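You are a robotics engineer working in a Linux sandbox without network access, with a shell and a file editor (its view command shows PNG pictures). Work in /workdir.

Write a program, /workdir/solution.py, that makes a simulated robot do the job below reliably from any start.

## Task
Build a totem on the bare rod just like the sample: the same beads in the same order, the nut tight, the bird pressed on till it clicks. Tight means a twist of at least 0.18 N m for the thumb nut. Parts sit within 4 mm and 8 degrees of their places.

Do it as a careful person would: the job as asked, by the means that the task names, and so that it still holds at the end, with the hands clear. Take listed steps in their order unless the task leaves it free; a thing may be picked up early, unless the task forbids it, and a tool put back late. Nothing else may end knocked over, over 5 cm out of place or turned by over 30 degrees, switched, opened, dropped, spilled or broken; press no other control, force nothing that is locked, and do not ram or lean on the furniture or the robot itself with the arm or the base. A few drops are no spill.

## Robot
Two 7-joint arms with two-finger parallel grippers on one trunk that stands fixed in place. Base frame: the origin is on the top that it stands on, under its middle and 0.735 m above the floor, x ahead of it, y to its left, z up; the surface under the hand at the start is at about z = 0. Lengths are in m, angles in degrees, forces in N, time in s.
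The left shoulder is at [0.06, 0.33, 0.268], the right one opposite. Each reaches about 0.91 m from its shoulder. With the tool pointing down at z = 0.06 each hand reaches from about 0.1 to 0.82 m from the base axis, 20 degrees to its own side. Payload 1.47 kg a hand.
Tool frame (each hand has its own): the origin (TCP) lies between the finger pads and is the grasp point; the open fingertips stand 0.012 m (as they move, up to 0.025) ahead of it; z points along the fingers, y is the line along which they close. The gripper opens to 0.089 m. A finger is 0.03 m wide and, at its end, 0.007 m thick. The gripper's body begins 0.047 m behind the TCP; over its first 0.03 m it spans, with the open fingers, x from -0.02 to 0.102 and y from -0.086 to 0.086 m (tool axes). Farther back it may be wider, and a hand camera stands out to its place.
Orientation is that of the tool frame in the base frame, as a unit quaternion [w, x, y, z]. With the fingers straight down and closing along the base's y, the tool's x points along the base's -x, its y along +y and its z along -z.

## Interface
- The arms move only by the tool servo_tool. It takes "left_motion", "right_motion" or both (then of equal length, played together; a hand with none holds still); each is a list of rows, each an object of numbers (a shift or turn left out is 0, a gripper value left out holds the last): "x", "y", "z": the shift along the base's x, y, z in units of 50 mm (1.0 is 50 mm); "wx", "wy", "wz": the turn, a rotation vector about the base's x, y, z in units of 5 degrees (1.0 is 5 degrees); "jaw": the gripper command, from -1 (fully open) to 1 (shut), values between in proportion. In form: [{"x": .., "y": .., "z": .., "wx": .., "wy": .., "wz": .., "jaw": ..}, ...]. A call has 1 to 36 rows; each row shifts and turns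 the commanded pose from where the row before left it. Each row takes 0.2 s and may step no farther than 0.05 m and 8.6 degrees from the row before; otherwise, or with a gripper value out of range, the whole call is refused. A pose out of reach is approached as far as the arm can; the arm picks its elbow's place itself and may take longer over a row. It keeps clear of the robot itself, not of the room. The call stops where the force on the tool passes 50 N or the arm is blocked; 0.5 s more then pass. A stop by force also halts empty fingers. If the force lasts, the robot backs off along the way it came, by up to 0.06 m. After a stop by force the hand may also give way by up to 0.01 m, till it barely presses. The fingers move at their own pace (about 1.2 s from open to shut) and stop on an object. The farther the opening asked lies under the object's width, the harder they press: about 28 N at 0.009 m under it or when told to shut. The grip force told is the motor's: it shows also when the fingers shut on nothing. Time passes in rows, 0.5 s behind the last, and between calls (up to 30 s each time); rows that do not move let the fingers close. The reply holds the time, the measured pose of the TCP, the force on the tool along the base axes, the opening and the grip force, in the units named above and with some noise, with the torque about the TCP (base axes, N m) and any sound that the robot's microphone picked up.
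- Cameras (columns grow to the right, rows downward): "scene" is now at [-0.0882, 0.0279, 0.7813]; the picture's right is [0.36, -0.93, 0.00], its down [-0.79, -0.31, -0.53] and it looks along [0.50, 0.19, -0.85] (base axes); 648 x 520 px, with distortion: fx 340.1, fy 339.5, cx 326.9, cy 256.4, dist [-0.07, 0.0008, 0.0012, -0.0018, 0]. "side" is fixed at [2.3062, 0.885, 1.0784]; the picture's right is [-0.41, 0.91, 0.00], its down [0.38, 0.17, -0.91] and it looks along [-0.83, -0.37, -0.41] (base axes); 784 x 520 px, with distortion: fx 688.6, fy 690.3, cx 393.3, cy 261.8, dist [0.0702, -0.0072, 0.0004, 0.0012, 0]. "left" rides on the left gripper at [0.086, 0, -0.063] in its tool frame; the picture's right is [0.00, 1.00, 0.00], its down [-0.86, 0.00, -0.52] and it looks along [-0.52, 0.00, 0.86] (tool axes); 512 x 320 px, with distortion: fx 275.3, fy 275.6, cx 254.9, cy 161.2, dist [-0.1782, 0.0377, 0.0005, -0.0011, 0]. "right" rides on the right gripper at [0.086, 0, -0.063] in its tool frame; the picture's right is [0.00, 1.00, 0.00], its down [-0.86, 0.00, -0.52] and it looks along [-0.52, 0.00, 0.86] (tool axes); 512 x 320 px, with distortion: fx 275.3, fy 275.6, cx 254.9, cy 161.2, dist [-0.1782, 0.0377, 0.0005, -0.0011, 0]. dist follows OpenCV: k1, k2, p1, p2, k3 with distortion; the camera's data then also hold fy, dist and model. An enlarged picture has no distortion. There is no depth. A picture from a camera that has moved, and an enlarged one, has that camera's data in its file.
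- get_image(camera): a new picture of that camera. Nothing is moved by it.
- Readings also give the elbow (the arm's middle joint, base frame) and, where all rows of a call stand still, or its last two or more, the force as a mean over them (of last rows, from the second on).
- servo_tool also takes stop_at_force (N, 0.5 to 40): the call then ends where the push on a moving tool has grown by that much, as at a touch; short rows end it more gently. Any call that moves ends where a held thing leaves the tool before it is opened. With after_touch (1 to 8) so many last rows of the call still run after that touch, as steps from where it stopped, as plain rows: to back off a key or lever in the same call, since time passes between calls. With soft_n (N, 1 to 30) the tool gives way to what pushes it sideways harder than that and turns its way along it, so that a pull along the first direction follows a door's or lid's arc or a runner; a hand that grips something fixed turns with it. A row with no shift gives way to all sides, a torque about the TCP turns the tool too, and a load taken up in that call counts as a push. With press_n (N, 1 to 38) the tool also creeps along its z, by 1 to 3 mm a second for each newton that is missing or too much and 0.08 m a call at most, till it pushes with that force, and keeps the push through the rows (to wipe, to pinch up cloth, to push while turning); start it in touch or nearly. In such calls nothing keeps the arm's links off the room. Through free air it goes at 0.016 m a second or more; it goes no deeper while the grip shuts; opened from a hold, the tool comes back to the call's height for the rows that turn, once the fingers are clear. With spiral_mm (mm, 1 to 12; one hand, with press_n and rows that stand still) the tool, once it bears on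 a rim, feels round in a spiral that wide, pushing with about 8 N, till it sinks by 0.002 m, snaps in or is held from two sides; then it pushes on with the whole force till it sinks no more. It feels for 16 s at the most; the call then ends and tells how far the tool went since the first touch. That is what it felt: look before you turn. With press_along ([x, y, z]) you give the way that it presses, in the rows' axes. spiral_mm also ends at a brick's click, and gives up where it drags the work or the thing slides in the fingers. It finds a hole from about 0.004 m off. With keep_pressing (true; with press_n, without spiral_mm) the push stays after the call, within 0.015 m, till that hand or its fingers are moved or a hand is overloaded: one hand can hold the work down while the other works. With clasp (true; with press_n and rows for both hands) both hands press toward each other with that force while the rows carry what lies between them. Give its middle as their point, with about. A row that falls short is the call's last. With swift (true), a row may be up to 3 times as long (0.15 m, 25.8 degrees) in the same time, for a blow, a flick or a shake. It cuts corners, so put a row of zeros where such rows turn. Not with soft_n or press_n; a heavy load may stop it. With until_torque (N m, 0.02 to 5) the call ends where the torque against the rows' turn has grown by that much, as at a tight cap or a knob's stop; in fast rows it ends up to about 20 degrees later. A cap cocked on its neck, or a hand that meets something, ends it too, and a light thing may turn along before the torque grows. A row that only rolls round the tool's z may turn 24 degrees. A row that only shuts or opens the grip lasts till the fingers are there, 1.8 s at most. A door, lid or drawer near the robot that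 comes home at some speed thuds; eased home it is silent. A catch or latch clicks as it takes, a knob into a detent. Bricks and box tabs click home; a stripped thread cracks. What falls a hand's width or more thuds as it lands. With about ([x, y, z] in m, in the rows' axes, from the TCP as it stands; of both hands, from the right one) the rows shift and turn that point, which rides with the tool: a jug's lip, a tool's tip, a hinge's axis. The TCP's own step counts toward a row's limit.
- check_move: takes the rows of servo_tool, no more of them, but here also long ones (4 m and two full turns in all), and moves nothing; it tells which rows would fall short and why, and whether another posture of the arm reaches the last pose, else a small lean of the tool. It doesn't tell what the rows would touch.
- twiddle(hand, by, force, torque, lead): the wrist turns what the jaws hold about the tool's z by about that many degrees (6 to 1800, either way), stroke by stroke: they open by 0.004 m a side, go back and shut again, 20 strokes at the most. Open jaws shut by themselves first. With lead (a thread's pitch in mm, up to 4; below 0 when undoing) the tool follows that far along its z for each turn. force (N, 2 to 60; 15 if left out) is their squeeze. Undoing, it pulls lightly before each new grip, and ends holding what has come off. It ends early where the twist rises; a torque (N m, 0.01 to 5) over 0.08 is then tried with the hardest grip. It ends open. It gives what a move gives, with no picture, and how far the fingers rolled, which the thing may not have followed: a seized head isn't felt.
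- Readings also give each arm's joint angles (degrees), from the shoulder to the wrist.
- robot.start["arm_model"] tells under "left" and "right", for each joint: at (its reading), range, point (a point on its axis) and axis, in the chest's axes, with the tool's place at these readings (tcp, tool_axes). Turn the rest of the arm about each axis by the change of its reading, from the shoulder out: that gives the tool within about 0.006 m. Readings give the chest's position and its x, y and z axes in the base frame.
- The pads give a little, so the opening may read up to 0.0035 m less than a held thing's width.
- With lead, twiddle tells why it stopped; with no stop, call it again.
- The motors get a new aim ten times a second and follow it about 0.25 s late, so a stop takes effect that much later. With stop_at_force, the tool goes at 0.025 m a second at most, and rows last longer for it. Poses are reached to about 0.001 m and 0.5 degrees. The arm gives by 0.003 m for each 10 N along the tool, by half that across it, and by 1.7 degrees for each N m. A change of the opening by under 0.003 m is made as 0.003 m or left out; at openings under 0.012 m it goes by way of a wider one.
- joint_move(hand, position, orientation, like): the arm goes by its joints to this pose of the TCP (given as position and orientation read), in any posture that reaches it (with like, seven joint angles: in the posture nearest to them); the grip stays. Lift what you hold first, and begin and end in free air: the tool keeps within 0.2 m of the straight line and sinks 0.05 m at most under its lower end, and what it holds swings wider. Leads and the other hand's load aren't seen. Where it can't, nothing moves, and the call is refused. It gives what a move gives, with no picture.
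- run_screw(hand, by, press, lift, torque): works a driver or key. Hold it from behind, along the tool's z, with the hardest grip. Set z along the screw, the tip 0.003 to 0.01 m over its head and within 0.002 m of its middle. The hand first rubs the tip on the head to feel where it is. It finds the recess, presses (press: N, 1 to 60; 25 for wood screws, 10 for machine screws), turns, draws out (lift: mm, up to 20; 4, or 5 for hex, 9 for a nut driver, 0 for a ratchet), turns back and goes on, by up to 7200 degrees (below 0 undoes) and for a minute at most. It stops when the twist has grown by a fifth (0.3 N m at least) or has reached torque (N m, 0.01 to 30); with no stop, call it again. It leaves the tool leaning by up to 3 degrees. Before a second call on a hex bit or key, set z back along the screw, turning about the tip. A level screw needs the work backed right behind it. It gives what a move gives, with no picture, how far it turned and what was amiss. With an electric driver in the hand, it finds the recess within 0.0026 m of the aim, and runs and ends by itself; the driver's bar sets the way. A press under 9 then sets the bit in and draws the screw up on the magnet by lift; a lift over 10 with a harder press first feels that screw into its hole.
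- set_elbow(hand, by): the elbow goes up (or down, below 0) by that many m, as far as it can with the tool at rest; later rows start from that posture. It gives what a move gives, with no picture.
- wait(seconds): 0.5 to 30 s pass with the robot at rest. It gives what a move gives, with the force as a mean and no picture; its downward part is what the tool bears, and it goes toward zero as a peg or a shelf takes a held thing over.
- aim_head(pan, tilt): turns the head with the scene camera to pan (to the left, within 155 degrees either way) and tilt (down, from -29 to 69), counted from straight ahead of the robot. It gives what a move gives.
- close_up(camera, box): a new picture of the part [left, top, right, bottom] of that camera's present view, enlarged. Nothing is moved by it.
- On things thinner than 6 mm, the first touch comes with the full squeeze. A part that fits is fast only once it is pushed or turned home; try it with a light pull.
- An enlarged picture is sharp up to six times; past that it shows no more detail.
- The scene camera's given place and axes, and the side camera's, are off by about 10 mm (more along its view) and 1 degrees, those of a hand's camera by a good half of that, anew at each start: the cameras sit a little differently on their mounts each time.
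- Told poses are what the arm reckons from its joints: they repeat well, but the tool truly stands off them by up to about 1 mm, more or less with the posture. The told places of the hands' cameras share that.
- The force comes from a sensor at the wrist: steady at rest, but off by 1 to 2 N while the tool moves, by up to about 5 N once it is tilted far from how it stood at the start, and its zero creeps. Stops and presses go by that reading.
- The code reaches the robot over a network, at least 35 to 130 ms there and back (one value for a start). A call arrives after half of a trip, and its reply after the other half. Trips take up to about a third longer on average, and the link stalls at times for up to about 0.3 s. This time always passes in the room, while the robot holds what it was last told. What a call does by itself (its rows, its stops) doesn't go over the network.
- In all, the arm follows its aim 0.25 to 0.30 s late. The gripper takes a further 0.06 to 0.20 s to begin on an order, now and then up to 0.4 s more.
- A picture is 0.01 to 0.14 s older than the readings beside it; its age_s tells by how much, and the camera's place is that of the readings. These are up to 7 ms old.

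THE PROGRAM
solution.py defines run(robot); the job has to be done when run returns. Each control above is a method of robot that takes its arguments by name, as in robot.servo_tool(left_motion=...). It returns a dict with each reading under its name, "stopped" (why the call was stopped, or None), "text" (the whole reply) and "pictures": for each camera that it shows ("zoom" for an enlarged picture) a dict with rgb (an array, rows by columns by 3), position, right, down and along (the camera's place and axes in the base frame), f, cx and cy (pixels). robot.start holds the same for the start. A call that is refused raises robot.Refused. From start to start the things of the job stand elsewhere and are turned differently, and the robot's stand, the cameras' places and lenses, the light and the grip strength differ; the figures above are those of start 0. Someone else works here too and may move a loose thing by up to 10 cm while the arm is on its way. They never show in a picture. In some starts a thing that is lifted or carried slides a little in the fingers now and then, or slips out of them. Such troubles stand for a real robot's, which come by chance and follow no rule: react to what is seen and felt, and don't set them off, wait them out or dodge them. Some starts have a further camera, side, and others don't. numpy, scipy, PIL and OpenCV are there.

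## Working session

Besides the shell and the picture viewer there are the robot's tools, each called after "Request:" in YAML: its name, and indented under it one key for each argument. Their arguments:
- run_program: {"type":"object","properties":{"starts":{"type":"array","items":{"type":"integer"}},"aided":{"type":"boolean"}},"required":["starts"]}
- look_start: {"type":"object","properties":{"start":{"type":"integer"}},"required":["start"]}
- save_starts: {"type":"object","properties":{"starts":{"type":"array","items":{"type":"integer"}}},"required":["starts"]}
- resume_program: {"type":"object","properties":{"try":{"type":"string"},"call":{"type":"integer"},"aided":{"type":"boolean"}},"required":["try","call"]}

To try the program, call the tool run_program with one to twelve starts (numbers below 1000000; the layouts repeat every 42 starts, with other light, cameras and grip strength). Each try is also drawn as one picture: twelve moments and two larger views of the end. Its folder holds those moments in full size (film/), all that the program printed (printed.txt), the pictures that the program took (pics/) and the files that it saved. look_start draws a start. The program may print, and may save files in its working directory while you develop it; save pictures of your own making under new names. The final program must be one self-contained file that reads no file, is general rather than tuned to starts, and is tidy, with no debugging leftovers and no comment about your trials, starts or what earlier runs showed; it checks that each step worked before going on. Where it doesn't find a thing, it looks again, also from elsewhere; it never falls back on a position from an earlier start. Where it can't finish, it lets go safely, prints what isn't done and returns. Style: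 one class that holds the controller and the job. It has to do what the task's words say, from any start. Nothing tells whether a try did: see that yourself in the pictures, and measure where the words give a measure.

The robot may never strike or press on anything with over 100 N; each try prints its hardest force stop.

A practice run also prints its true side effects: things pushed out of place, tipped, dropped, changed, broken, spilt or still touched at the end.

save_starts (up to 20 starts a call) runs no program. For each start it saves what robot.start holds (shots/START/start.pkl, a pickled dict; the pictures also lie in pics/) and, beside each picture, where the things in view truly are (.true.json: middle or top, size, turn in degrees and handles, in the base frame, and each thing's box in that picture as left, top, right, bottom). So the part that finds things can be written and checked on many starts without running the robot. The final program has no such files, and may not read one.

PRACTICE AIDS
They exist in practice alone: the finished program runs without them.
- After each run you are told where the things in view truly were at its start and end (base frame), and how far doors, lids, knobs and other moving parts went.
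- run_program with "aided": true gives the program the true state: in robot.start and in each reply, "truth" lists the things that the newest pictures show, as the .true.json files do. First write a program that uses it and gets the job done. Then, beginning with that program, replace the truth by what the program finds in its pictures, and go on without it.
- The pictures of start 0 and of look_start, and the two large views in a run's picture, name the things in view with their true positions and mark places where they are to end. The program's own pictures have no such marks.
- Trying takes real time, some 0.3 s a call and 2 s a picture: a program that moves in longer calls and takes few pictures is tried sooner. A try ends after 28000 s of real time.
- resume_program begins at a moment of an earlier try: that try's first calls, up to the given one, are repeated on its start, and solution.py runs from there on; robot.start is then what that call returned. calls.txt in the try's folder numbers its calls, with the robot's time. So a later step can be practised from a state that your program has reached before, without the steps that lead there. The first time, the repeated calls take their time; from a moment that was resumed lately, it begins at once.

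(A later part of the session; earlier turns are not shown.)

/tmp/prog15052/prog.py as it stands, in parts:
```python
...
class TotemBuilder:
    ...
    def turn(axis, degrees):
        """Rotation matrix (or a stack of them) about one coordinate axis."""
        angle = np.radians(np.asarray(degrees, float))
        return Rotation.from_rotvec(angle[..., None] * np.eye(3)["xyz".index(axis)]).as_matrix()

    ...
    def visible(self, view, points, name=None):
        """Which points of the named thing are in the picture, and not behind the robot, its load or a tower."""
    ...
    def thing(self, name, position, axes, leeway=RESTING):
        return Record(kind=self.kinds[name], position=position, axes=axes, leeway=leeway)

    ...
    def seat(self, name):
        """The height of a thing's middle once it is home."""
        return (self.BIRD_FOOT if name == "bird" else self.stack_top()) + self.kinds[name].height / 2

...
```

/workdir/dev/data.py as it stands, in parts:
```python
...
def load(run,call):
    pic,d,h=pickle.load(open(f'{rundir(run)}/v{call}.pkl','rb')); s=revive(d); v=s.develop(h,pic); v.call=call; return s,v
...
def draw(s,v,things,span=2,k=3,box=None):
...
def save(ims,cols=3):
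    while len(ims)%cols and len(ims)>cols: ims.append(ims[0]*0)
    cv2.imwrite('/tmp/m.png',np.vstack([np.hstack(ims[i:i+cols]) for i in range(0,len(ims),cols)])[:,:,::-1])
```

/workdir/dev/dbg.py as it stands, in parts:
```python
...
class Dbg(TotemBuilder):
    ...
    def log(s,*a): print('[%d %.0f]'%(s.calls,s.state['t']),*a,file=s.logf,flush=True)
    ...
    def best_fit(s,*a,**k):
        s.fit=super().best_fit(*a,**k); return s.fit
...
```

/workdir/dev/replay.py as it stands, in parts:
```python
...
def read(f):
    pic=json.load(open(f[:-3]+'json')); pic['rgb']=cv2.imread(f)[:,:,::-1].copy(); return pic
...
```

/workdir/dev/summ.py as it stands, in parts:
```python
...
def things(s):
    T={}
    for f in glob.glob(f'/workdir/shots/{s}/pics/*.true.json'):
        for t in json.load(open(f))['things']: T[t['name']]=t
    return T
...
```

Request:
run_program:
  starts: [142,154,155,156,157,158,159,160,161,162,163,164]
  aided: true

```text
start 142: the program ran to its end; ended at 796 s after 451 calls; force stops 0; side effects: none; picture: runs/073_start142/film.png
truly, at the start (base frame, m): totem stand middle [0.497, 0.157, 0.144], turned 47.0 degrees; ball bead middle [0.205, 0.148, 0.02], turned -70.0 degrees; saucer bead middle [0.644, 0.283, 0.009], turned 180.0 degrees; melon bead middle [0.53, 0.375, 0.018], turned -126.0 degrees; drum bead middle [0.397, 0.081, 0.015], turned -102.0 degrees; diamond bead middle [0.324, 0.26, 0.015], turned 28.0 degrees; bell bead middle [0.658, 0.126, 0.017], turned -43.0 degrees; berry bead middle [0.55, 0.263, 0.014], turned -108.0 degrees; thumb nut middle [0.432, -0.16, 0.007], turned -46.0 degrees; bird finial middle [0.304, 0.107, 0.012], turned 74.0 degrees; sample totem middle [0.391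, 0.404, 0.163], turned 40.0 degrees; barrel bead middle [0.361, -0.021, 0.023], turned 45.0 degrees; cone bead middle [0.495, -0.014, 0.016], turned 45.0 degrees
truly, at the end (base frame, m): totem stand middle [0.498, 0.157, 0.144], turned 47.0 degrees; ball bead middle [0.498, 0.156, 0.065], turned 50.0 degrees; saucer bead middle [0.499, 0.157, 0.094], turned 147.0 degrees; melon bead middle [0.497, 0.156, 0.121], turned 145.0 degrees; drum bead middle [0.498, 0.158, 0.154], turned -85.0 degrees; diamond bead middle [0.498, 0.156, 0.184], turned -101.0 degrees; bell bead middle [0.497, 0.157, 0.216], turned -9.0 degrees; berry bead middle [0.497, 0.157, 0.246], turned -141.0 degrees; thumb nut middle [0.498, 0.157, 0.267], turned -52.0 degrees; bird finial middle [0.498, 0.156, 0.303], turned 121.0 degrees; sample totem middle [0.391, 0.404, 0.163], turned 40.0 degrees
The diamond: it moved, or something is in the way.

start 154: the program ran to its end; ended at 770 s after 417 calls; force stops 0; side effects: none; picture: runs/073_start154/film.png
truly, at the start (base frame, m): totem stand middle [0.47, 0.272, 0.144], turned 50.0 degrees; ball bead middle [0.534, 0.074, 0.02], turned 56.0 degrees; saucer bead middle [0.424, 0.087, 0.009], turned 143.0 degrees; melon bead middle [0.567, 0.421, 0.018], turned -108.0 degrees; drum bead middle [0.348, 0.116, 0.015], turned -58.0 degrees; diamond bead middle [0.271, -0.072, 0.015], turned 137.0 degrees; bell bead middle [0.663, 0.161, 0.017], turned -93.0 degrees; berry bead middle [0.332, 0.197, 0.014], turned -51.0 degrees; thumb nut middle [0.632, 0.053, 0.007], turned 138.0 degrees; bird finial middle [0.583, 0.212, 0.012], turned -33.0 degrees; sample totem middle [0.342, 0.409, 0.163], turned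 69.0 degrees; barrel bead middle [0.361, -0.021, 0.023], turned 45.0 degrees; cone bead middle [0.495, -0.014, 0.016], turned 45.0 degrees
truly, at the end (base frame, m): totem stand middle [0.47, 0.272, 0.144], turned 50.0 degrees; ball bead middle [0.47, 0.273, 0.065], turned 155.0 degrees; saucer bead middle [0.47, 0.272, 0.094], turned 178.0 degrees; melon bead middle [0.471, 0.272, 0.121], turned -32.0 degrees; drum bead middle [0.471, 0.271, 0.154], turned -26.0 degrees; diamond bead middle [0.471, 0.272, 0.184], turned -143.0 degrees; bell bead middle [0.471, 0.273, 0.216], turned -36.0 degrees; berry bead middle [0.47, 0.272, 0.246], turned -96.0 degrees; thumb nut middle [0.47, 0.272, 0.267], turned 151.0 degrees; bird finial middle [0.471, 0.272, 0.303], turned -155.0 degrees; sample totem middle [0.342, 0.409, 0.163], turned 69.0 degrees
The diamond: the lift was stopped.

start 155: the program ran to its end; ended at 750 s after 400 calls; force stops 0; side effects: none; picture: runs/073_start155/film.png
truly, at the start (base frame, m): totem stand middle [0.421, 0.144, 0.144], turned 99.0 degrees; ball bead middle [0.366, 0.011, 0.02], turned -142.0 degrees; saucer bead middle [0.275, 0.084, 0.009], turned 178.0 degrees; melon bead middle [0.26, 0.164, 0.018], turned 114.0 degrees; drum bead middle [0.454, -0.19, 0.015], turned -166.0 degrees; diamond bead middle [0.538, 0.148, 0.015], turned 90.0 degrees; bell bead middle [0.323, 0.409, 0.017], turned -11.0 degrees; berry bead middle [0.405, 0.317, 0.014], turned -53.0 degrees; bird finial middle [0.533, 0.285, 0.012], turned -41.0 degrees; barrel bead middle [0.47, -0.06, 0.023], turned 90.0 degrees; cone bead middle [0.56, 0.04, 0.016], turned 90.0 degrees; sample totem middle [0.126, 0.167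, 0.163], turned 117.0 degrees
truly, at the end (base frame, m): totem stand middle [0.421, 0.144, 0.144], turned 99.0 degrees; ball bead middle [0.422, 0.144, 0.065], turned -167.0 degrees; saucer bead middle [0.421, 0.144, 0.094], turned -158.0 degrees; melon bead middle [0.421, 0.144, 0.121], turned 68.0 degrees; drum bead middle [0.421, 0.143, 0.154], turned -72.0 degrees; diamond bead middle [0.421, 0.143, 0.184], turned 137.0 degrees; bell bead middle [0.421, 0.143, 0.216], turned -17.0 degrees; berry bead middle [0.42, 0.143, 0.246], turned -72.0 degrees; thumb nut middle [0.421, 0.144, 0.267], turned 71.0 degrees; bird finial middle [0.42, 0.144, 0.303], turned 20.0 degrees
The melon: it lies elsewhere now.

start 156: the program ran to its end; ended at 770 s after 409 calls; force stops 0; side effects: none; picture: runs/073_start156/film.png
truly, at the start (base frame, m): totem stand middle [0.477, 0.156, 0.144], turned 42.0 degrees; ball bead middle [0.639, 0.199, 0.02], turned -114.0 degrees; saucer bead middle [0.668, 0.302, 0.009], turned 41.0 degrees; melon bead middle [0.466, 0.342, 0.018], turned -114.0 degrees; drum bead middle [0.332, 0.071, 0.015], turned -14.0 degrees; diamond bead middle [0.388, 0.259, 0.015], turned 163.0 degrees; bell bead middle [0.755, 0.268, 0.017], turned 163.0 degrees; berry bead middle [0.557, 0.286, 0.014], turned 40.0 degrees; thumb nut middle [0.625, 0.074, 0.007], turned 14.0 degrees; bird finial middle [0.434, 0.027, 0.012], turned -58.0 degrees; sample totem middle [0.344, 0.432, 0.163], turned 62.0 degrees; cone bead middle [0.495, -0.014, 0.016], turned 45.0 degrees; barrel bead middle [0.361, -0.021, 0.023], turned 45.0 degrees
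truly, at the end (base frame, m): totem stand middle [0.477, 0.156, 0.144], turned 42.0 degrees; ball bead middle [0.477, 0.157, 0.065], turned 2.0 degrees; saucer bead middle [0.478, 0.156, 0.094], turned 52.0 degrees; melon bead middle [0.478, 0.156, 0.121], turned -131.0 degrees; drum bead middle [0.478, 0.156, 0.154], turned 4.0 degrees; diamond bead middle [0.477, 0.156, 0.184], turned 175.0 degrees; bell bead middle [0.478, 0.155, 0.216], turned 111.0 degrees; berry bead middle [0.476, 0.156, 0.246], turned 23.0 degrees; thumb nut middle [0.477, 0.156, 0.267], turned -46.0 degrees; bird finial middle [0.478, 0.156, 0.303], turned 172.0 degrees; sample totem middle [0.344, 0.432, 0.163], turned 62.0 degrees

start 157: the program ran to its end; ended at 752 s after 411 calls; force stops 0; side effects: none; picture: runs/073_start157/film.png
truly, at the start (base frame, m): totem stand middle [0.468, 0.266, 0.144], turned 37.0 degrees; ball bead middle [0.426, -0.125, 0.02], turned -167.0 degrees; saucer bead middle [0.599, 0.397, 0.009], turned -150.0 degrees; melon bead middle [0.683, 0.186, 0.018], turned 176.0 degrees; drum bead middle [0.344, 0.08, 0.015], turned -34.0 degrees; diamond bead middle [0.295, 0.309, 0.015], turned 169.0 degrees; bell bead middle [0.81, 0.272, 0.017], turned -41.0 degrees; berry bead middle [0.683, 0.32, 0.014], turned -106.0 degrees; thumb nut middle [0.299, -0.03, 0.007], turned -83.0 degrees; bird finial middle [0.63, 0.045, 0.012], turned 116.0 degrees; barrel bead middle [0.396, 0.014, 0.023], turned 45.0 degrees; cone bead middle [0.53, 0.021, 0.016], turned 45.0 degrees; sample totem middle [0.345, 0.452, 0.163], turned 53.0 degrees
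truly, at the end (base frame, m): totem stand middle [0.468, 0.266, 0.144], turned 36.0 degrees; ball bead middle [0.467, 0.267, 0.065], turned -25.0 degrees; saucer bead middle [0.468, 0.266, 0.094], turned -149.0 degrees; melon bead middle [0.467, 0.266, 0.121], turned -92.0 degrees; drum bead middle [0.467, 0.266, 0.154], turned -47.0 degrees; diamond bead middle [0.467, 0.265, 0.184], turned 50.0 degrees; bell bead middle [0.467, 0.265, 0.216], turned 43.0 degrees; berry bead middle [0.467, 0.266, 0.246], turned -116.0 degrees; thumb nut middle [0.468, 0.266, 0.267], turned 173.0 degrees; bird finial middle [0.469, 0.266, 0.303], turned -180.0 degrees; sample totem middle [0.345, 0.452, 0.163], turned 53.0 degrees

start 158: the program ran to its end; ended at 794 s after 414 calls; force stops 0; side effects: none; picture: runs/073_start158/film.png
truly, at the start (base frame, m): totem stand middle [0.205, 0.251, 0.144], turned -6.0 degrees; ball bead middle [0.138, 0.062, 0.02], turned -37.0 degrees; saucer bead middle [0.201, 0.529, 0.009], turned -27.0 degrees; melon bead middle [0.252, 0.396, 0.018], turned -71.0 degrees; drum bead middle [0.427, 0.056, 0.015], turned -56.0 degrees; diamond bead middle [0.427, 0.31, 0.015], turned -170.0 degrees; bell bead middle [0.443, 0.616, 0.017], turned 176.0 degrees; berry bead middle [0.383, 0.415, 0.014], turned 46.0 degrees; thumb nut middle [0.535, 0.625, 0.007], turned -50.0 degrees; bird finial middle [0.46, 0.462, 0.012], turned 45.0 degrees; cone bead middle [0.46, 0.24, 0.016], turned 90.0 degrees; sample totem middle [0.051, 0.483, 0.163], turned 98.0 degrees
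truly, at the end (base frame, m): totem stand middle [0.204, 0.251, 0.144], turned -5.0 degrees; ball bead middle [0.205, 0.25, 0.065], turned -42.0 degrees; saucer bead middle [0.204, 0.25, 0.094], turned 179.0 degrees; melon bead middle [0.204, 0.251, 0.121], turned -25.0 degrees; drum bead middle [0.204, 0.252, 0.154], turned 102.0 degrees; diamond bead middle [0.204, 0.252, 0.184], turned -123.0 degrees; bell bead middle [0.204, 0.25, 0.216], turned 143.0 degrees; berry bead middle [0.204, 0.251, 0.246], turned 52.0 degrees; thumb nut middle [0.204, 0.251, 0.267], turned 177.0 degrees; bird finial middle [0.204, 0.252, 0.303], turned -38.0 degrees; sample totem middle [0.051, 0.483, 0.163], turned 98.0 degrees

start 159: the program ran to its end; ended at 716 s after 394 calls; force stops 0; side effects: none; picture: runs/073_start159/film.png
truly, at the start (base frame, m): totem stand middle [0.411, 0.187, 0.144], turned -81.0 degrees; ball bead middle [0.576, -0.043, 0.02], turned -62.0 degrees; saucer bead middle [0.436, 0.319, 0.009], turned -18.0 degrees; melon bead middle [0.31, 0.334, 0.018], turned -76.0 degrees; drum bead middle [0.497, -0.187, 0.015], turned 111.0 degrees; diamond bead middle [0.436, 0.011, 0.015], turned -69.0 degrees; bell bead middle [0.579, 0.382, 0.017], turned -115.0 degrees; berry bead middle [0.343, 0.064, 0.014], turned 93.0 degrees; thumb nut middle [0.305, 0.158, 0.007], turned -86.0 degrees; bird finial middle [0.592, 0.247, 0.012], turned 15.0 degrees; barrel bead middle [0.47, -0.06, 0.023], turned 90.0 degrees; sample totem middle [0.18, 0.188, 0.163], turned 116.0 degrees; cone bead middle [0.56, 0.04, 0.016], turned 90.0 degrees
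truly, at the end (base frame, m): totem stand middle [0.411, 0.187, 0.144], turned -81.0 degrees; ball bead middle [0.41, 0.188, 0.065], turned 83.0 degrees; saucer bead middle [0.41, 0.186, 0.094], turned -54.0 degrees; melon bead middle [0.411, 0.187, 0.121], turned -21.0 degrees; drum bead middle [0.411, 0.187, 0.154], turned 159.0 degrees; diamond bead middle [0.411, 0.186, 0.184], turned -26.0 degrees; bell bead middle [0.412, 0.187, 0.216], turned -113.0 degrees; berry bead middle [0.411, 0.187, 0.246], turned 125.0 degrees; thumb nut middle [0.411, 0.187, 0.267], turned 174.0 degrees; bird finial middle [0.41, 0.187, 0.303], turned 0.0 degrees

start 160: the program ran to its end; ended at 743 s after 421 calls; force stops 0; side effects: none; picture: runs/073_start160/film.png
truly, at the start (base frame, m): totem stand middle [0.416, 0.178, 0.144], turned -144.0 degrees; ball bead middle [0.407, -0.112, 0.02], turned -41.0 degrees; saucer bead middle [0.514, 0.297, 0.009], turned -76.0 degrees; melon bead middle [0.649, 0.139, 0.018], turned 106.0 degrees; drum bead middle [0.453, 0.038, 0.015], turned 65.0 degrees; diamond bead middle [0.3, 0.094, 0.015], turned -32.0 degrees; bell bead middle [0.55, 0.091, 0.017], turned -4.0 degrees; berry bead middle [0.583, 0.228, 0.014], turned -88.0 degrees; thumb nut middle [0.479, -0.096, 0.007], turned 7.0 degrees; bird finial middle [0.601, 0.009, 0.012], turned -123.0 degrees; sample totem middle [0.297, 0.402, 0.163], turned 33.0 degrees; barrel bead middle [0.361, -0.021, 0.023], turned 45.0 degrees; cone bead middle [0.495, -0.014, 0.016], turned 45.0 degrees
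truly, at the end (base frame, m): totem stand middle [0.416, 0.177, 0.144], turned -144.0 degrees; ball bead middle [0.415, 0.179, 0.065], turned 113.0 degrees; saucer bead middle [0.415, 0.178, 0.094], turned -93.0 degrees; melon bead middle [0.416, 0.178, 0.121], turned 172.0 degrees; drum bead middle [0.416, 0.178, 0.154], turned 138.0 degrees; diamond bead middle [0.417, 0.177, 0.184], turned 14.0 degrees; bell bead middle [0.415, 0.177, 0.216], turned 5.0 degrees; berry bead middle [0.415, 0.177, 0.246], turned -96.0 degrees; thumb nut middle [0.416, 0.177, 0.267], turned -38.0 degrees; bird finial middle [0.417, 0.177, 0.303], turned 162.0 degrees; sample totem middle [0.297, 0.402, 0.163], turned 33.0 degrees

start 161: the program ran to its end; ended at 737 s after 406 calls; force stops 0; side effects: none; picture: runs/073_start161/film.png
truly, at the start (base frame, m): totem stand middle [0.41, 0.226, 0.144], turned 144.0 degrees; ball bead middle [0.241, -0.073, 0.02], turned 31.0 degrees; saucer bead middle [0.582, 0.293, 0.009], turned 16.0 degrees; melon bead middle [0.312, 0.15, 0.018], turned 147.0 degrees; drum bead middle [0.253, 0.058, 0.015], turned -76.0 degrees; diamond bead middle [0.412, 0.033, 0.015], turned 46.0 degrees; bell bead middle [0.486, 0.111, 0.017], turned -146.0 degrees; berry bead middle [0.347, 0.073, 0.014], turned -156.0 degrees; thumb nut middle [0.784, 0.192, 0.007], turned -129.0 degrees; bird finial middle [0.585, 0.063, 0.012], turned 133.0 degrees; barrel bead middle [0.361, -0.021, 0.023], turned 45.0 degrees; sample totem middle [0.312, 0.4, 0.163], turned 18.0 degrees; cone bead middle [0.495, -0.014, 0.016], turned 45.0 degrees
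truly, at the end (base frame, m): totem stand middle [0.41, 0.226, 0.144], turned 145.0 degrees; ball bead middle [0.409, 0.226, 0.065], turned -140.0 degrees; saucer bead middle [0.409, 0.227, 0.094], turned 3.0 degrees; melon bead middle [0.409, 0.227, 0.121], turned 128.0 degrees; drum bead middle [0.409, 0.226, 0.154], turned -19.0 degrees; diamond bead middle [0.41, 0.227, 0.184], turned 75.0 degrees; bell bead middle [0.41, 0.227, 0.216], turned -112.0 degrees; berry bead middle [0.41, 0.227, 0.246], turned -119.0 degrees; thumb nut middle [0.41, 0.226, 0.267], turned 24.0 degrees; bird finial middle [0.411, 0.226, 0.303], turned 179.0 degrees; sample totem middle [0.312, 0.4, 0.163], turned 18.0 degrees

start 162: the program ran to its end; ended at 749 s after 403 calls; force stops 0; side effects: none; picture: runs/073_start162/film.png
truly, at the start (base frame, m): totem stand middle [0.496, 0.134, 0.144], turned -139.0 degrees; ball bead middle [0.466, -0.094, 0.02], turned -103.0 degrees; saucer bead middle [0.619, 0.201, 0.009], turned 112.0 degrees; melon bead middle [0.57, 0.302, 0.018], turned -6.0 degrees; drum bead middle [0.34, 0.075, 0.015], turned 111.0 degrees; diamond bead middle [0.309, 0.161, 0.015], turned 154.0 degrees; bell bead middle [0.736, 0.182, 0.017], turned 57.0 degrees; berry bead middle [0.41, 0.246, 0.014], turned -179.0 degrees; thumb nut middle [0.411, 0.026, 0.007], turned -103.0 degrees; bird finial middle [0.302, -0.133, 0.012], turned 23.0 degrees; barrel bead middle [0.361, -0.021, 0.023], turned 45.0 degrees; sample totem middle [0.362, 0.389, 0.163], turned 62.0 degrees; cone bead middle [0.495, -0.014, 0.016], turned 45.0 degrees
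truly, at the end (base frame, m): totem stand middle [0.496, 0.134, 0.144], turned -139.0 degrees; ball bead middle [0.495, 0.134, 0.065], turned -151.0 degrees; saucer bead middle [0.495, 0.134, 0.094], turned 121.0 degrees; melon bead middle [0.495, 0.133, 0.121], turned 70.0 degrees; drum bead middle [0.495, 0.134, 0.154], turned 68.0 degrees; diamond bead middle [0.495, 0.134, 0.184], turned 156.0 degrees; bell bead middle [0.496, 0.134, 0.216], turned 24.0 degrees; berry bead middle [0.495, 0.134, 0.246], turned 6.0 degrees; thumb nut middle [0.496, 0.134, 0.267], turned -134.0 degrees; bird finial middle [0.497, 0.133, 0.303], turned 165.0 degrees; sample totem middle [0.362, 0.389, 0.163], turned 62.0 degrees

start 163: the program ran to its end; ended at 1028 s after 421 calls; force stops 0; side effects: none; picture: runs/073_start163/film.png
truly, at the start (base frame, m): totem stand middle [0.453, 0.116, 0.144], turned 122.0 degrees; ball bead middle [0.614, 0.083, 0.02], turned 42.0 degrees; saucer bead middle [0.544, 0.277, 0.009], turned 117.0 degrees; melon bead middle [0.624, 0.222, 0.018], turned -24.0 degrees; drum bead middle [0.293, 0.184, 0.015], turned -99.0 degrees; diamond bead middle [0.168, 0.137, 0.015], turned 45.0 degrees; bell bead middle [0.712, 0.148, 0.017], turned 180.0 degrees; berry bead middle [0.625, 0.357, 0.014], turned 151.0 degrees; thumb nut middle [0.746, 0.236, 0.007], turned 45.0 degrees; bird finial middle [0.425, 0.286, 0.012], turned -26.0 degrees; sample totem middle [0.308, 0.403, 0.163], turned 21.0 degrees; barrel bead middle [0.361, -0.021, 0.023], turned 45.0 degrees; cone bead middle [0.495, -0.014, 0.016], turned 45.0 degrees
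truly, at the end (base frame, m): totem stand middle [0.453, 0.116, 0.144], turned 122.0 degrees; ball bead middle [0.452, 0.117, 0.065], turned 121.0 degrees; saucer bead middle [0.452, 0.117, 0.094], turned 121.0 degrees; melon bead middle [0.452, 0.117, 0.121], turned 38.0 degrees; drum bead middle [0.452, 0.117, 0.154], turned -129.0 degrees; diamond bead middle [0.453, 0.117, 0.184], turned -153.0 degrees; bell bead middle [0.453, 0.116, 0.216], turned -96.0 degrees; berry bead middle [0.453, 0.116, 0.247], turned 174.0 degrees; thumb nut middle [0.315, 0.066, 0.007], turned 31.0 degrees; bird finial middle [0.425, 0.286, 0.012], turned -26.0 degrees; sample totem middle [0.308, 0.403, 0.163], turned 21.0 degrees
The nut: it slid to the fingertips.
The totem is not finished: the nut is not tight. Not done: nut, bird.

start 164: the program ran to its end; ended at 873 s after 472 calls; force stops 0; side effects: none; picture: runs/073_start164/film.png
truly, at the start (base frame, m): totem stand middle [0.387, 0.067, 0.144], turned 53.0 degrees; ball bead middle [0.254, -0.189, 0.02], turned 16.0 degrees; saucer bead middle [0.558, 0.136, 0.009], turned 12.0 degrees; melon bead middle [0.299, 0.173, 0.018], turned 148.0 degrees; drum bead middle [0.333, -0.042, 0.015], turned -69.0 degrees; diamond bead middle [0.24, 0.033, 0.015], turned 172.0 degrees; bell bead middle [0.501, -0.049, 0.017], turned -93.0 degrees; berry bead middle [0.373, 0.219, 0.014], turned -116.0 degrees; thumb nut middle [0.45, -0.152, 0.007], turned -147.0 degrees; bird finial middle [0.489, 0.286, 0.012], turned -13.0 degrees; cone bead middle [0.424, -0.085, 0.016], turned 45.0 degrees; sample totem middle [0.385, 0.414, 0.163], turned 44.0 degrees; barrel bead middle [0.29, -0.092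, 0.023], turned 45.0 degrees
truly, at the end (base frame, m): totem stand middle [0.387, 0.067, 0.144], turned 53.0 degrees; ball bead middle [0.387, 0.066, 0.065], turned 103.0 degrees; saucer bead middle [0.387, 0.067, 0.094], turned 13.0 degrees; melon bead middle [0.387, 0.068, 0.121], turned 24.0 degrees; drum bead middle [0.387, 0.066, 0.154], turned -81.0 degrees; diamond bead middle [0.387, 0.068, 0.184], turned -174.0 degrees; bell bead middle [0.386, 0.067, 0.216], turned -13.0 degrees; berry bead middle [0.387, 0.068, 0.246], turned -178.0 degrees; thumb nut middle [0.387, 0.067, 0.267], turned 127.0 degrees; bird finial middle [0.386, 0.068, 0.303], turned -40.0 degrees; sample totem middle [0.385, 0.414, 0.163], turned 44.0 degrees
The nut: it slid to the fingertips.
The nut: the lift was stopped.
```

```bash
cd /workdir/runs; sed -n '/CKPT nut/,$p' 073_start163/log.txt | grep -v twidd | cut -c1-200; echo; sed -n '/CKPT nut/,/CKPT tighten/p' 073_start164/log.txt | cut -c1-200; echo; grep -h "  on_rod" 073*/log.txt 071*/log.txt 06[46]*/log.txt 05[47]*/log.txt 049*/log.txt | awk '{print $4,$6,$7}' | sort | awk '{k=$1" "$2; a[k]=a[k]" "$3} END{for(k in a) print k, a[k]}' | sort | cut -c1-330
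```

```text
[287 397] ==== CKPT nut cpu 32
[290 402] approach nut left tilt 0 cpu 1
[294 406]   confirm nut 294 True 0.50 err [ 0.1  0.1 -0. ] tilt 0
[298 410]   lift [-74. -31.  80.] inland 0 -> 58
[299 410]   load 299 0.79 slide -0.7 turn 1.2 o 0.0288 17.4 err [-0.2 -0.4 -0.7] tilt 0
[299 410] ==== CKPT thread cpu 33
[304 415] TROUBLE it slid to the fingertips
[304 415]   load 304 0.73 slide -4.0 turn 1.2 o 0.0276 15.4 err [ 0.2  0.3 -0.5] tilt 0
[308 425]    servo l [0.3152, 0.0664, 0.0318] F [0.3, 0.3, 0.5] T [-0.04, 0.06, -0.01] o 0.0276 15.4 stopped in row 3 (left hand): FORCE 
[308 425]   move off 3.9 False {'stop_at_force': 4}
[308 425]   let go, above seat -261 lean 0 F [0.3 0.3 0.5]
[310 428] ==== CKPT search cpu 34
[313 431]   on_rod nut 313 True 0.34 [ 0.1 -0.2  7.9]
[313 431] FOUND nut on rod
[313 431] ==== CKPT tighten cpu 35
[419 1024] TROUBLE the nut is not tight
[421 1028] end cpu 37

[289 420] ==== CKPT nut cpu 40
[293 426] approach nut left tilt 0 cpu 1
[297 430]   confirm nut 297 True 0.46 err [ 0.4 -0.3 -0. ] tilt 0
[301 435]   lift [-80.   0.  80.] inland -1 -> 33
[302 435]   load 302 0.75 slide -0.0 turn 0.8 o 0.0293 17.6 err [-0.3 -0.7  0.6] tilt 0
[302 435] ==== CKPT thread cpu 41
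[307 440] TROUBLE it slid to the fingertips
[307 440]   load 307 0.76 slide -5.1 turn 3.0 o 0.0276 16.2 err [1.3 0.8 0.3] tilt 0
[311 451]    servo l [0.2417, 0.0082, 0.0326] F [-0.7, 0.7, 0.1] T [-0.08, -0.13, -0.01] o 0.0276 16.7 stopped in row 3 (left hand): FORCE 
[311 451]   move off 5.1 False {'stop_at_force': 4}
[311 451]   let go, above seat -260 lean 0 F [-0.7  0.7  0.1]
[313 453] ==== CKPT search cpu 42
[315 455]   on_rod nut 315 False 0.00 [0. 0. 7.]
[317 456]   on_rod nut 317 False 0.00 [0. 0. 7.]
[317 456] FOUND nut (array([0.2421, 0.0076, 0.007 ]), array([-0., -0.,  1.]), np.float64(0.65), 'err [-0.9 -0.4 -0. ] tilt 0')
[319 460] approach nut left tilt 0 cpu 1
[323 464]   confirm nut 323 True 0.42 err [-0.8  0.  -0. ] tilt 0
[327 468]    servo l [0.2427, 0.0082, 0.1085] F [-0.8, 1.3, 0.0] T [-0.18, -0.15, 0.0] o 0.024 0.1 stopped in row 3 (left hand): the held thing left the tool; the commanded pose is now the measured on
[327 468] TROUBLE the lift was stopped
[327 468]   lift [ 0. -0. 80.] inland 183 -> 183
[328 471] ==== CKPT search cpu 44
[330 472]   on_rod nut 330 False 0.00 [0. 0. 7.]
[332 474]   on_rod nut 332 False 0.00 [0. 0. 7.]
[332 474] FOUND nut (array([0.2524, 0.0063, 0.007 ]), array([-0.,  0.,  1.]), np.float64(0.75), 'err [-0.6 -0.7 -0. ] tilt 0')
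[334 478] approach nut left tilt -0 cpu 1
[335 478]   confirm cone 335 True 0.49 err [-2.3  0.5 -0.7] tilt 0
[338 481]   confirm nut 338 True 0.45 err [-0.6 -0.7 -0. ] tilt 0
[342 487]   lift [-27. -27.  79.] inland 192 -> 165
[343 487]   load 343 0.69 slide -0.2 turn 1.7 o 0.0295 17.7 err [ 0.2  0.7 -0.8] tilt 0
[343 487] ==== CKPT thread cpu 46
[348 492]   load 348 0.69 slide -0.9 turn 2.7 o 0.0295 17.3 err [ 0.8  0.3 -1. ] tilt 0
[348 492]   tip 346 0.67 [ 0.2 -0.1 -1.9] lean -0 err [ 0.1  0.1 -1.9] REL(tool) [0.3 0.6 0.9]
[351 497]    servo l [0.3876, 0.0669, 0.3151] F [-1.1, 0.8, 0.4] T [-0.07, -0.12, -0.02] o 0.0295 17.3 stopped in row 7 (left hand): FORCE 
[352 499]    servo l [0.3871, 0.067, 0.3142] F [-0.9, 0.9, -0.1] T [-0.1, -0.11, -0.01] o 0.0295 17.6 stopped in row 4 (left hand): FORCE 
[353 506]    servo l [0.3864, 0.067, 0.295] F [-0.4, 1.0, 0.4] T [-0.1, -0.18, -0.03] o 0.0295 17.0 stopped in row 2 (left hand): it sank and bears again, or is held from two sides; the commanded pose
[356 508]   caught nut True [-4.   3.4  1.9]
[357 510]    servo l [0.3865, 0.0672, 0.295] F [-1.3, 1.1, 0.6] T [-0.14, -0.18, 0.0] o 0.0295 17.2 stopped in row 4 (left hand): FORCE 
[357 510]   let go, above seat 6 lean -0 F [-1.3  1.1  0.6]
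[360 512]   on_rod nut 360 True 0.66 [ 0.  -0.4  6.6]
[360 512] ==== CKPT tighten cpu 47

ball False  0.00 0.00 0.00 0.00 0.00 0.00 0.00 0.00 0.00 0.00 0.00 0.00 0.00 0.00 0.00 0.00 0.01 0.01 0.01 0.01 0.01 0.01 0.01 0.01 0.01 0.01 0.01 0.01 0.01 0.02 0.02 0.02 0.02 0.02 0.03 0.03 0.03 0.03 0.03 0.03 0.04 0.04 0.06 0.06
ball True  0.69 0.69 0.70 0.72 0.72 0.73 0.75 0.75 0.75 0.75 0.75 0.75 0.76 0.76 0.76 0.77 0.77 0.77 0.78 0.78 0.78 0.79 0.79 0.80 0.81 0.82 0.82 0.82
bell False  0.00 0.00 0.00 0.00 0.00 0.00 0.00 0.00 0.00 0.00 0.00 0.00 0.00 0.00 0.00 0.00 0.00 0.00 0.00 0.00 0.00 0.00 0.00 0.00 0.00 0.00 0.00 0.00
bell True  0.41 0.68 0.72 0.74 0.74 0.74 0.75 0.75 0.76 0.76 0.76 0.77 0.77 0.77 0.77 0.77 0.78 0.78 0.78 0.78 0.78 0.78 0.79 0.79 0.79 0.80 0.80
berry False  0.00 0.00 0.00 0.00 0.00 0.00 0.01 0.02 0.02 0.02
berry True  0.70 0.71 0.71 0.74 0.74 0.74 0.74 0.75 0.75 0.75 0.75 0.75 0.76 0.76 0.76 0.76 0.76 0.76 0.76 0.76 0.77 0.77 0.79 0.79 0.79 0.80
bird False  0.00 0.00 0.00 0.00 0.00 0.00 0.00 0.00 0.00 0.00 0.00 0.00 0.00 0.00 0.00 0.00 0.00 0.00 0.00 0.00 0.00 0.00 0.00 0.00 0.00 0.00 0.00 0.00
bird True  0.63 0.64 0.64 0.67 0.69 0.69 0.70 0.71 0.72 0.72 0.72 0.72 0.72 0.72 0.72 0.73 0.73 0.73 0.73 0.75 0.75 0.75 0.75 0.76 0.80
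diamond False  0.00 0.00 0.00 0.00 0.00 0.00 0.00 0.00 0.00 0.00 0.00 0.00 0.03 0.03 0.08
diamond True  0.68 0.72 0.72 0.72 0.73 0.74 0.75 0.76 0.77 0.77 0.78 0.80 0.80 0.80 0.80 0.81 0.81 0.81 0.81 0.81 0.81 0.81 0.81 0.82 0.82 0.82 0.82
drum False  0.00 0.00 0.00 0.03 0.05 0.06 0.06 0.07 0.07 0.08 0.09 0.09 0.17 0.27
drum True  0.39 0.47 0.49 0.56 0.60 0.61 0.61 0.61 0.65 0.67 0.68 0.71 0.73 0.75 0.76 0.76 0.76 0.76 0.76 0.76 0.76 0.77 0.77 0.77 0.79 0.79 0.80 0.81
melon False  0.01 0.02 0.02 0.02 0.02 0.03 0.03 0.04 0.05 0.05 0.05 0.05 0.05
melon True  0.58 0.63 0.66 0.67 0.68 0.69 0.69 0.71 0.71 0.71 0.71 0.72 0.72 0.73 0.73 0.74 0.75 0.75 0.75 0.76 0.76 0.76 0.76 0.76 0.77 0.77 0.77 0.77
nut False  0.00 0.00 0.00 0.00 0.00 0.00 0.00 0.00 0.00 0.00 0.00 0.00 0.00 0.00 0.00 0.00 0.00 0.00 0.00 0.00 0.00 0.00 0.00 0.00 0.00 0.00 0.00 0.00
nut True  0.34 0.41 0.46 0.48 0.55 0.56 0.59 0.60 0.62 0.64 0.65 0.66 0.66 0.66 0.67 0.67 0.68 0.68 0.68 0.69 0.71 0.72 0.72 0.74 0.75 0.77
saucer False  0.00 0.00 0.00 0.00 0.00 0.00 0.00 0.00 0.00 0.00 0.00 0.00 0.00 0.00 0.00 0.00 0.00 0.00 0.00 0.00 0.00 0.01 0.02 0.03 0.03 0.05 0.06 0.07
saucer True  0.63 0.66 0.70 0.70 0.71 0.71 0.71 0.71 0.72 0.72 0.72 0.73 0.74 0.75 0.75 0.75 0.75 0.75 0.76 0.76 0.76 0.77 0.77 0.77 0.77 0.78 0.78 0.78
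```

```bash
cd /workdir/runs; grep -h "  caught" 073*/log.txt | tr -d '[]' | awk '{d=$(NF-1)-$(NF-2); print $4,$5,d}' | sort -k1,2 -k3n | awk '{k=$1" "$2; a[k]=a[k]" "$3} END{for(k in a) print k, a[k]}' | sort; echo; grep -c "  ease" 073*/log.txt | tr '\n' ' '; echo; grep "  ease" 073_start142/log.txt | cut -c1-190 | head -30; grep -B1 "FOUND.*on rod" 0*/log.txt | grep on_rod | cut -c1-120; grep "pressed" 073*/log.txt | cut -c1-100; cd ../dev; python - <<'EOF'
from data import *
s,v=load('073_start163',313)
place=s.things['stand'].position+(s.seat('nut')+.007)*s.UP
f=s.best_fit([s.thing('nut',place,np.eye(3),s.THREADED)],[v]); print(f.score)
save([draw(s,v,[f],k=2)],1)
EOF
```

```text
ball True  3.6 4 4.5 4.5 4.8 4.9 5.1 5.1 5.1 5.5 7.4 8
bell True  3.9 4.1 4.3 4.5 4.6 4.8 4.9 4.9 5.7 6 6.7 8.6
berry True  3.4 3.8 4.1 4.3 4.5 4.8 5 5.3 5.8 5.9 6 10
bird False  0.9
bird True  3.2 3.5 4.8 4.8 4.9 5 5.3 5.5 5.5 7.4 7.9
diamond True  2.8 3.3 3.9 4.1 4.2 4.3 4.4 4.4 4.9 6.1 7 7.2
drum True  4.2 4.3 4.3 4.6 4.6 4.8 5.1 5.3 6.5 6.6 7.2 9.1
melon True  4.5 4.6 4.8 5 5.2 5.3 5.7 6 6.1 6.3 6.7 7.6
nut True  3.7 4.1 4.6 5.7 5.8 6.5 7 7.2 7.4 7.5 7.5
saucer True  4 4.3 4.4 4.6 4.7 4.8 4.9 5 5.3 5.4 5.7 7.1

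073_start142/log.txt:7 073_start154/log.txt:3 073_start155/log.txt:2 073_start156/log.txt:4 073_start157/log.txt:3 073_start158/log.txt:3 073_start159/log.txt:2 073_start160/log.txt:6 073_start161/log.txt:2 073_start162/log.txt:2 073_start163/log.txt:5 073_start164/log.txt:2 
[83 136]   ease 2 dF [4.4 1.  5.6] -> [1.2 0.  5.3] dT [-0.56  0.    0.19] -> [-0.38 -0.4   0.24] off [ 1.5 -0.2] lean 54
[89 141]   ease 3 dF [2.1 0.4 6.3] -> [-1.4  0.8  3.2] dT [-0.42  0.03  0.18] -> [-0.32 -0.2   0.21] off [1.4 0.5] lean 50
[93 144]   ease 3 dF [1.2 0.5 5.4] -> [0.3 0.  5. ] dT [-0.46  0.05  0.18] -> [-0.28 -0.34  0.23] off [1.4 0.7] lean 50
[131 208]   ease 2 dF [-2.4  3.   3.4] -> [0.1 1.  2.5] dT [-0.2   0.12  0.05] -> [-0.23  0.02  0.  ] off [-1.   2.2] lean 27
[134 211]   ease 2 dF [1.9 1.9 4.8] -> [ 0.3 -1.5  4.5] dT [-0.6   0.08  0.22] -> [-0.58  0.05  0.23] off [-1.   2.6] lean 54
[179 273]   ease 3 dF [ 3.2 -1.   3.5] -> [-1.1  0.6  4. ] dT [-0.5   0.33  0.54] -> [-0.48  0.27  0.58] off [-0.5  0.7] lean -76
[211 310]   ease 3 dF [-0.2 -4.1 -0.1] -> [0.1 0.5 3.6] dT [-0.4   0.44  0.15] -> [-0.35  0.26  0.15] off [ 0.1 -2.3] lean -39
027_start19/log.txt-[64 94]   on_rod ball 64 True 0.68 [-0.5 -1.2  0.6]
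073_start163/log.txt-[313 431]   on_rod nut 313 True 0.34 [ 0.1 -0.2  7.9]
073_start142/log.txt:[445 786]   pressed 3.3 [-1.   0.2 18.4] True
073_start154/log.txt:[411 762]   pressed 3.2 [ 0.4  0.8 18.4] True
073_start155/log.txt:[394 742]   pressed 1.7 [-2.9 -0.3 18.9] True
073_start156/log.txt:[403 760]   pressed 3.7 [ 4.2 -0.7 15.8] True
073_start157/log.txt:[404 742]   pressed 3.1 [ 1.6 -1.8 15.9] True
073_start158/log.txt:[409 788]   pressed 1.7 [-2.7  2.4 16.3] True
073_start159/log.txt:[388 708]   pressed 1.9 [-1.8 -1.2 19.8] True
073_start160/log.txt:[414 732]   pressed 3.0 [-3.  -1.5 15.9] True
073_start161/log.txt:[400 729]   pressed 1.5 [-2.5 -0.5 20.7] True
073_start162/log.txt:[396 739]   pressed 2.5 [-1.2 -1.3 18.4] True
073_start164/log.txt:[465 862]   pressed 1.5 [-3.   5.5 19.8] True
0.3376940469336611
```

View /tmp/m.png

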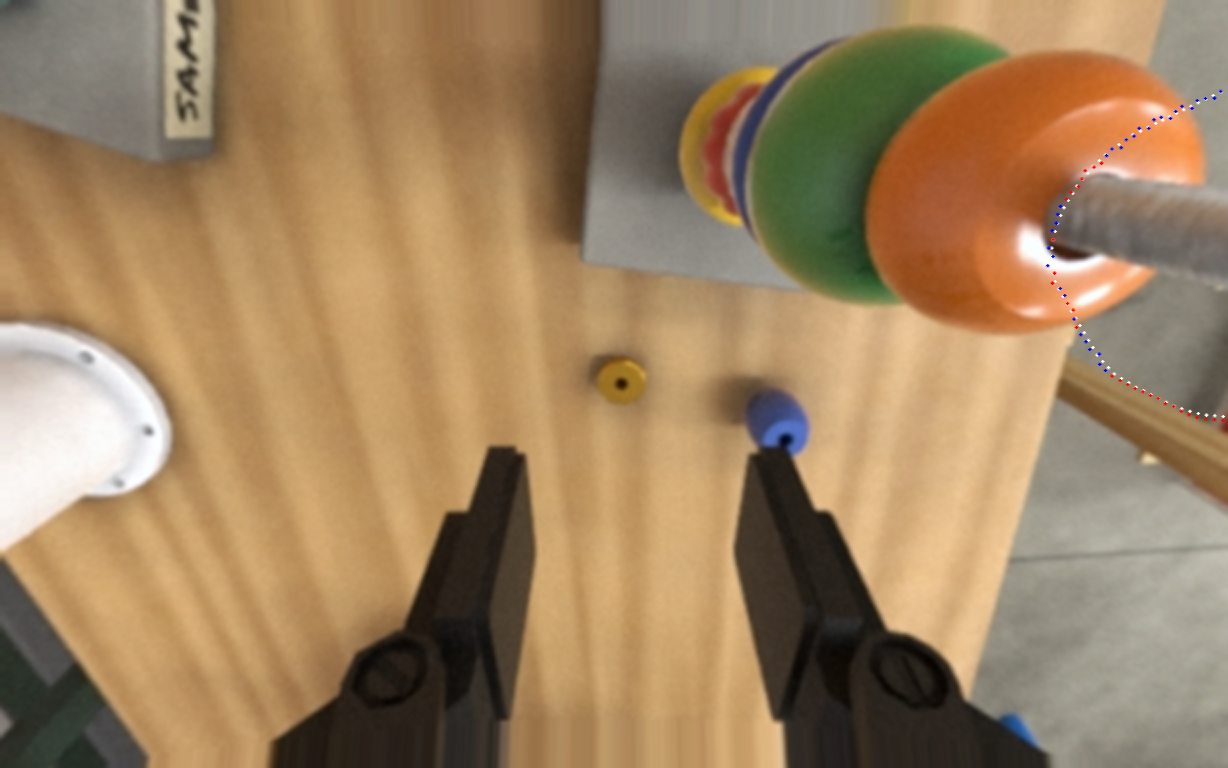

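```bash
cd /workdir/dev; cat > t6.py <<'EOF'
from data import *
import re
ORDER='ball saucer melon drum diamond bell berry nut bird'.split()
def score(s,n,views):
    place = s.things["stand"].position + (s.seat(n) + (s.NUT_TRAVEL*s.loose) * (n == "nut")) * s.UP
    turns = range(0, 360, 20) if n == "bird" else (0,)
    fit = s.best_fit([s.thing(n, place, s.turn("z", yaw), s.THREADED) for yaw in turns], views)
    return fit.score*(np.linalg.norm(fit.position - place) < 0.007), s.visible(views[0],place[None])[0]
T={n:[] for n in ORDER}; F={n:[] for n in ORDER}
for d in sorted(glob.glob('/workdir/runs/073_*')+glob.glob('/workdir/runs/054_*')+glob.glob('/workdir/runs/049_*')+glob.glob('/workdir/runs/044_*')):
    cs=[int(m) for m in re.findall(r'\] read (\d+)',open(d+'/log.txt').read())]
    for c in cs:
        try: s,v=load(d,c)
        except Exception as e: continue
        s.loose=1
        for i,n in enumerate(ORDER):
            s.threaded=ORDER[:i]; sc,vis=score(s,n,[v])
            if vis: F[n].append(sc)
        s.things['stand']=s.things.pop('sample'); s.loose=0
        for i,n in enumerate(ORDER):
            s.threaded=ORDER[:i]; sc,vis=score(s,n,[v]); T[n].append(sc)
np.set_printoptions(precision=2)
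for n in ORDER: print(n,'true',len(T[n]),np.sort(T[n])[:8],'med %.2f'%np.median(T[n]),'false',len(F[n]),np.sort(F[n])[::-1][:5])
EOF
time python t6.py
```

```text
Traceback (most recent call last):
  File "/workdir/dev/t6.py", line 11, in <module>
    cs=[int(m) for m in re.findall(r'\] read (\d+)',open(d+'/log.txt').read())]
                                                    ~~~~^^^^^^^^^^^^^^
FileNotFoundError: [Errno 2] No such file or directory: '/workdir/runs/044_start60/log.txt'

real	0m0.587s
user	0m0.560s
sys	0m0.050s
```

```bash
cd /workdir/dev; sed -i "s#+glob.glob('/workdir/runs/044_\*')#+glob.glob('/workdir/runs/042_*')+glob.glob('/workdir/runs/066_*')#" t6.py; time python t6.py
```

```text
ball true 71 [0.24 0.37 0.39 0.39 0.39 0.41 0.41 0.41] med 0.50 false 11 [0.05 0.05 0.05 0.04 0.03]
saucer true 71 [0.29 0.35 0.39 0.4  0.41 0.42 0.42 0.43] med 0.52 false 19 [0.08 0.07 0.07 0.07 0.06]
melon true 71 [0.   0.   0.   0.   0.   0.   0.   0.32] med 0.40 false 28 [0.05 0.04 0.04 0.04 0.04]
drum true 71 [0.28 0.4  0.43 0.44 0.44 0.45 0.47 0.47] med 0.69 false 36 [0.25 0.23 0.2  0.18 0.1 ]
diamond true 71 [0.32 0.33 0.34 0.35 0.36 0.37 0.37 0.38] med 0.45 false 38 [0.08 0.06 0.05 0.04 0.04]
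bell true 71 [0.52 0.57 0.59 0.61 0.62 0.63 0.64 0.64] med 0.67 false 37 [0.06 0.06 0.05 0.05 0.05]
berry true 71 [0.27 0.5  0.53 0.54 0.59 0.62 0.62 0.63] med 0.75 false 29 [0.09 0.08 0.07 0.06 0.05]
nut true 71 [0.2  0.21 0.22 0.24 0.24 0.24 0.24 0.25] med 0.51 false 19 [0.25 0.2  0.19 0.17 0.15]
bird true 71 [0.58 0.62 0.63 0.63 0.67 0.68 0.69 0.69] med 0.74 false 9 [0.1  0.08 0.07 0.06 0.06]
real	0m27.832s
user	0m26.993s
sys	0m0.526s
```

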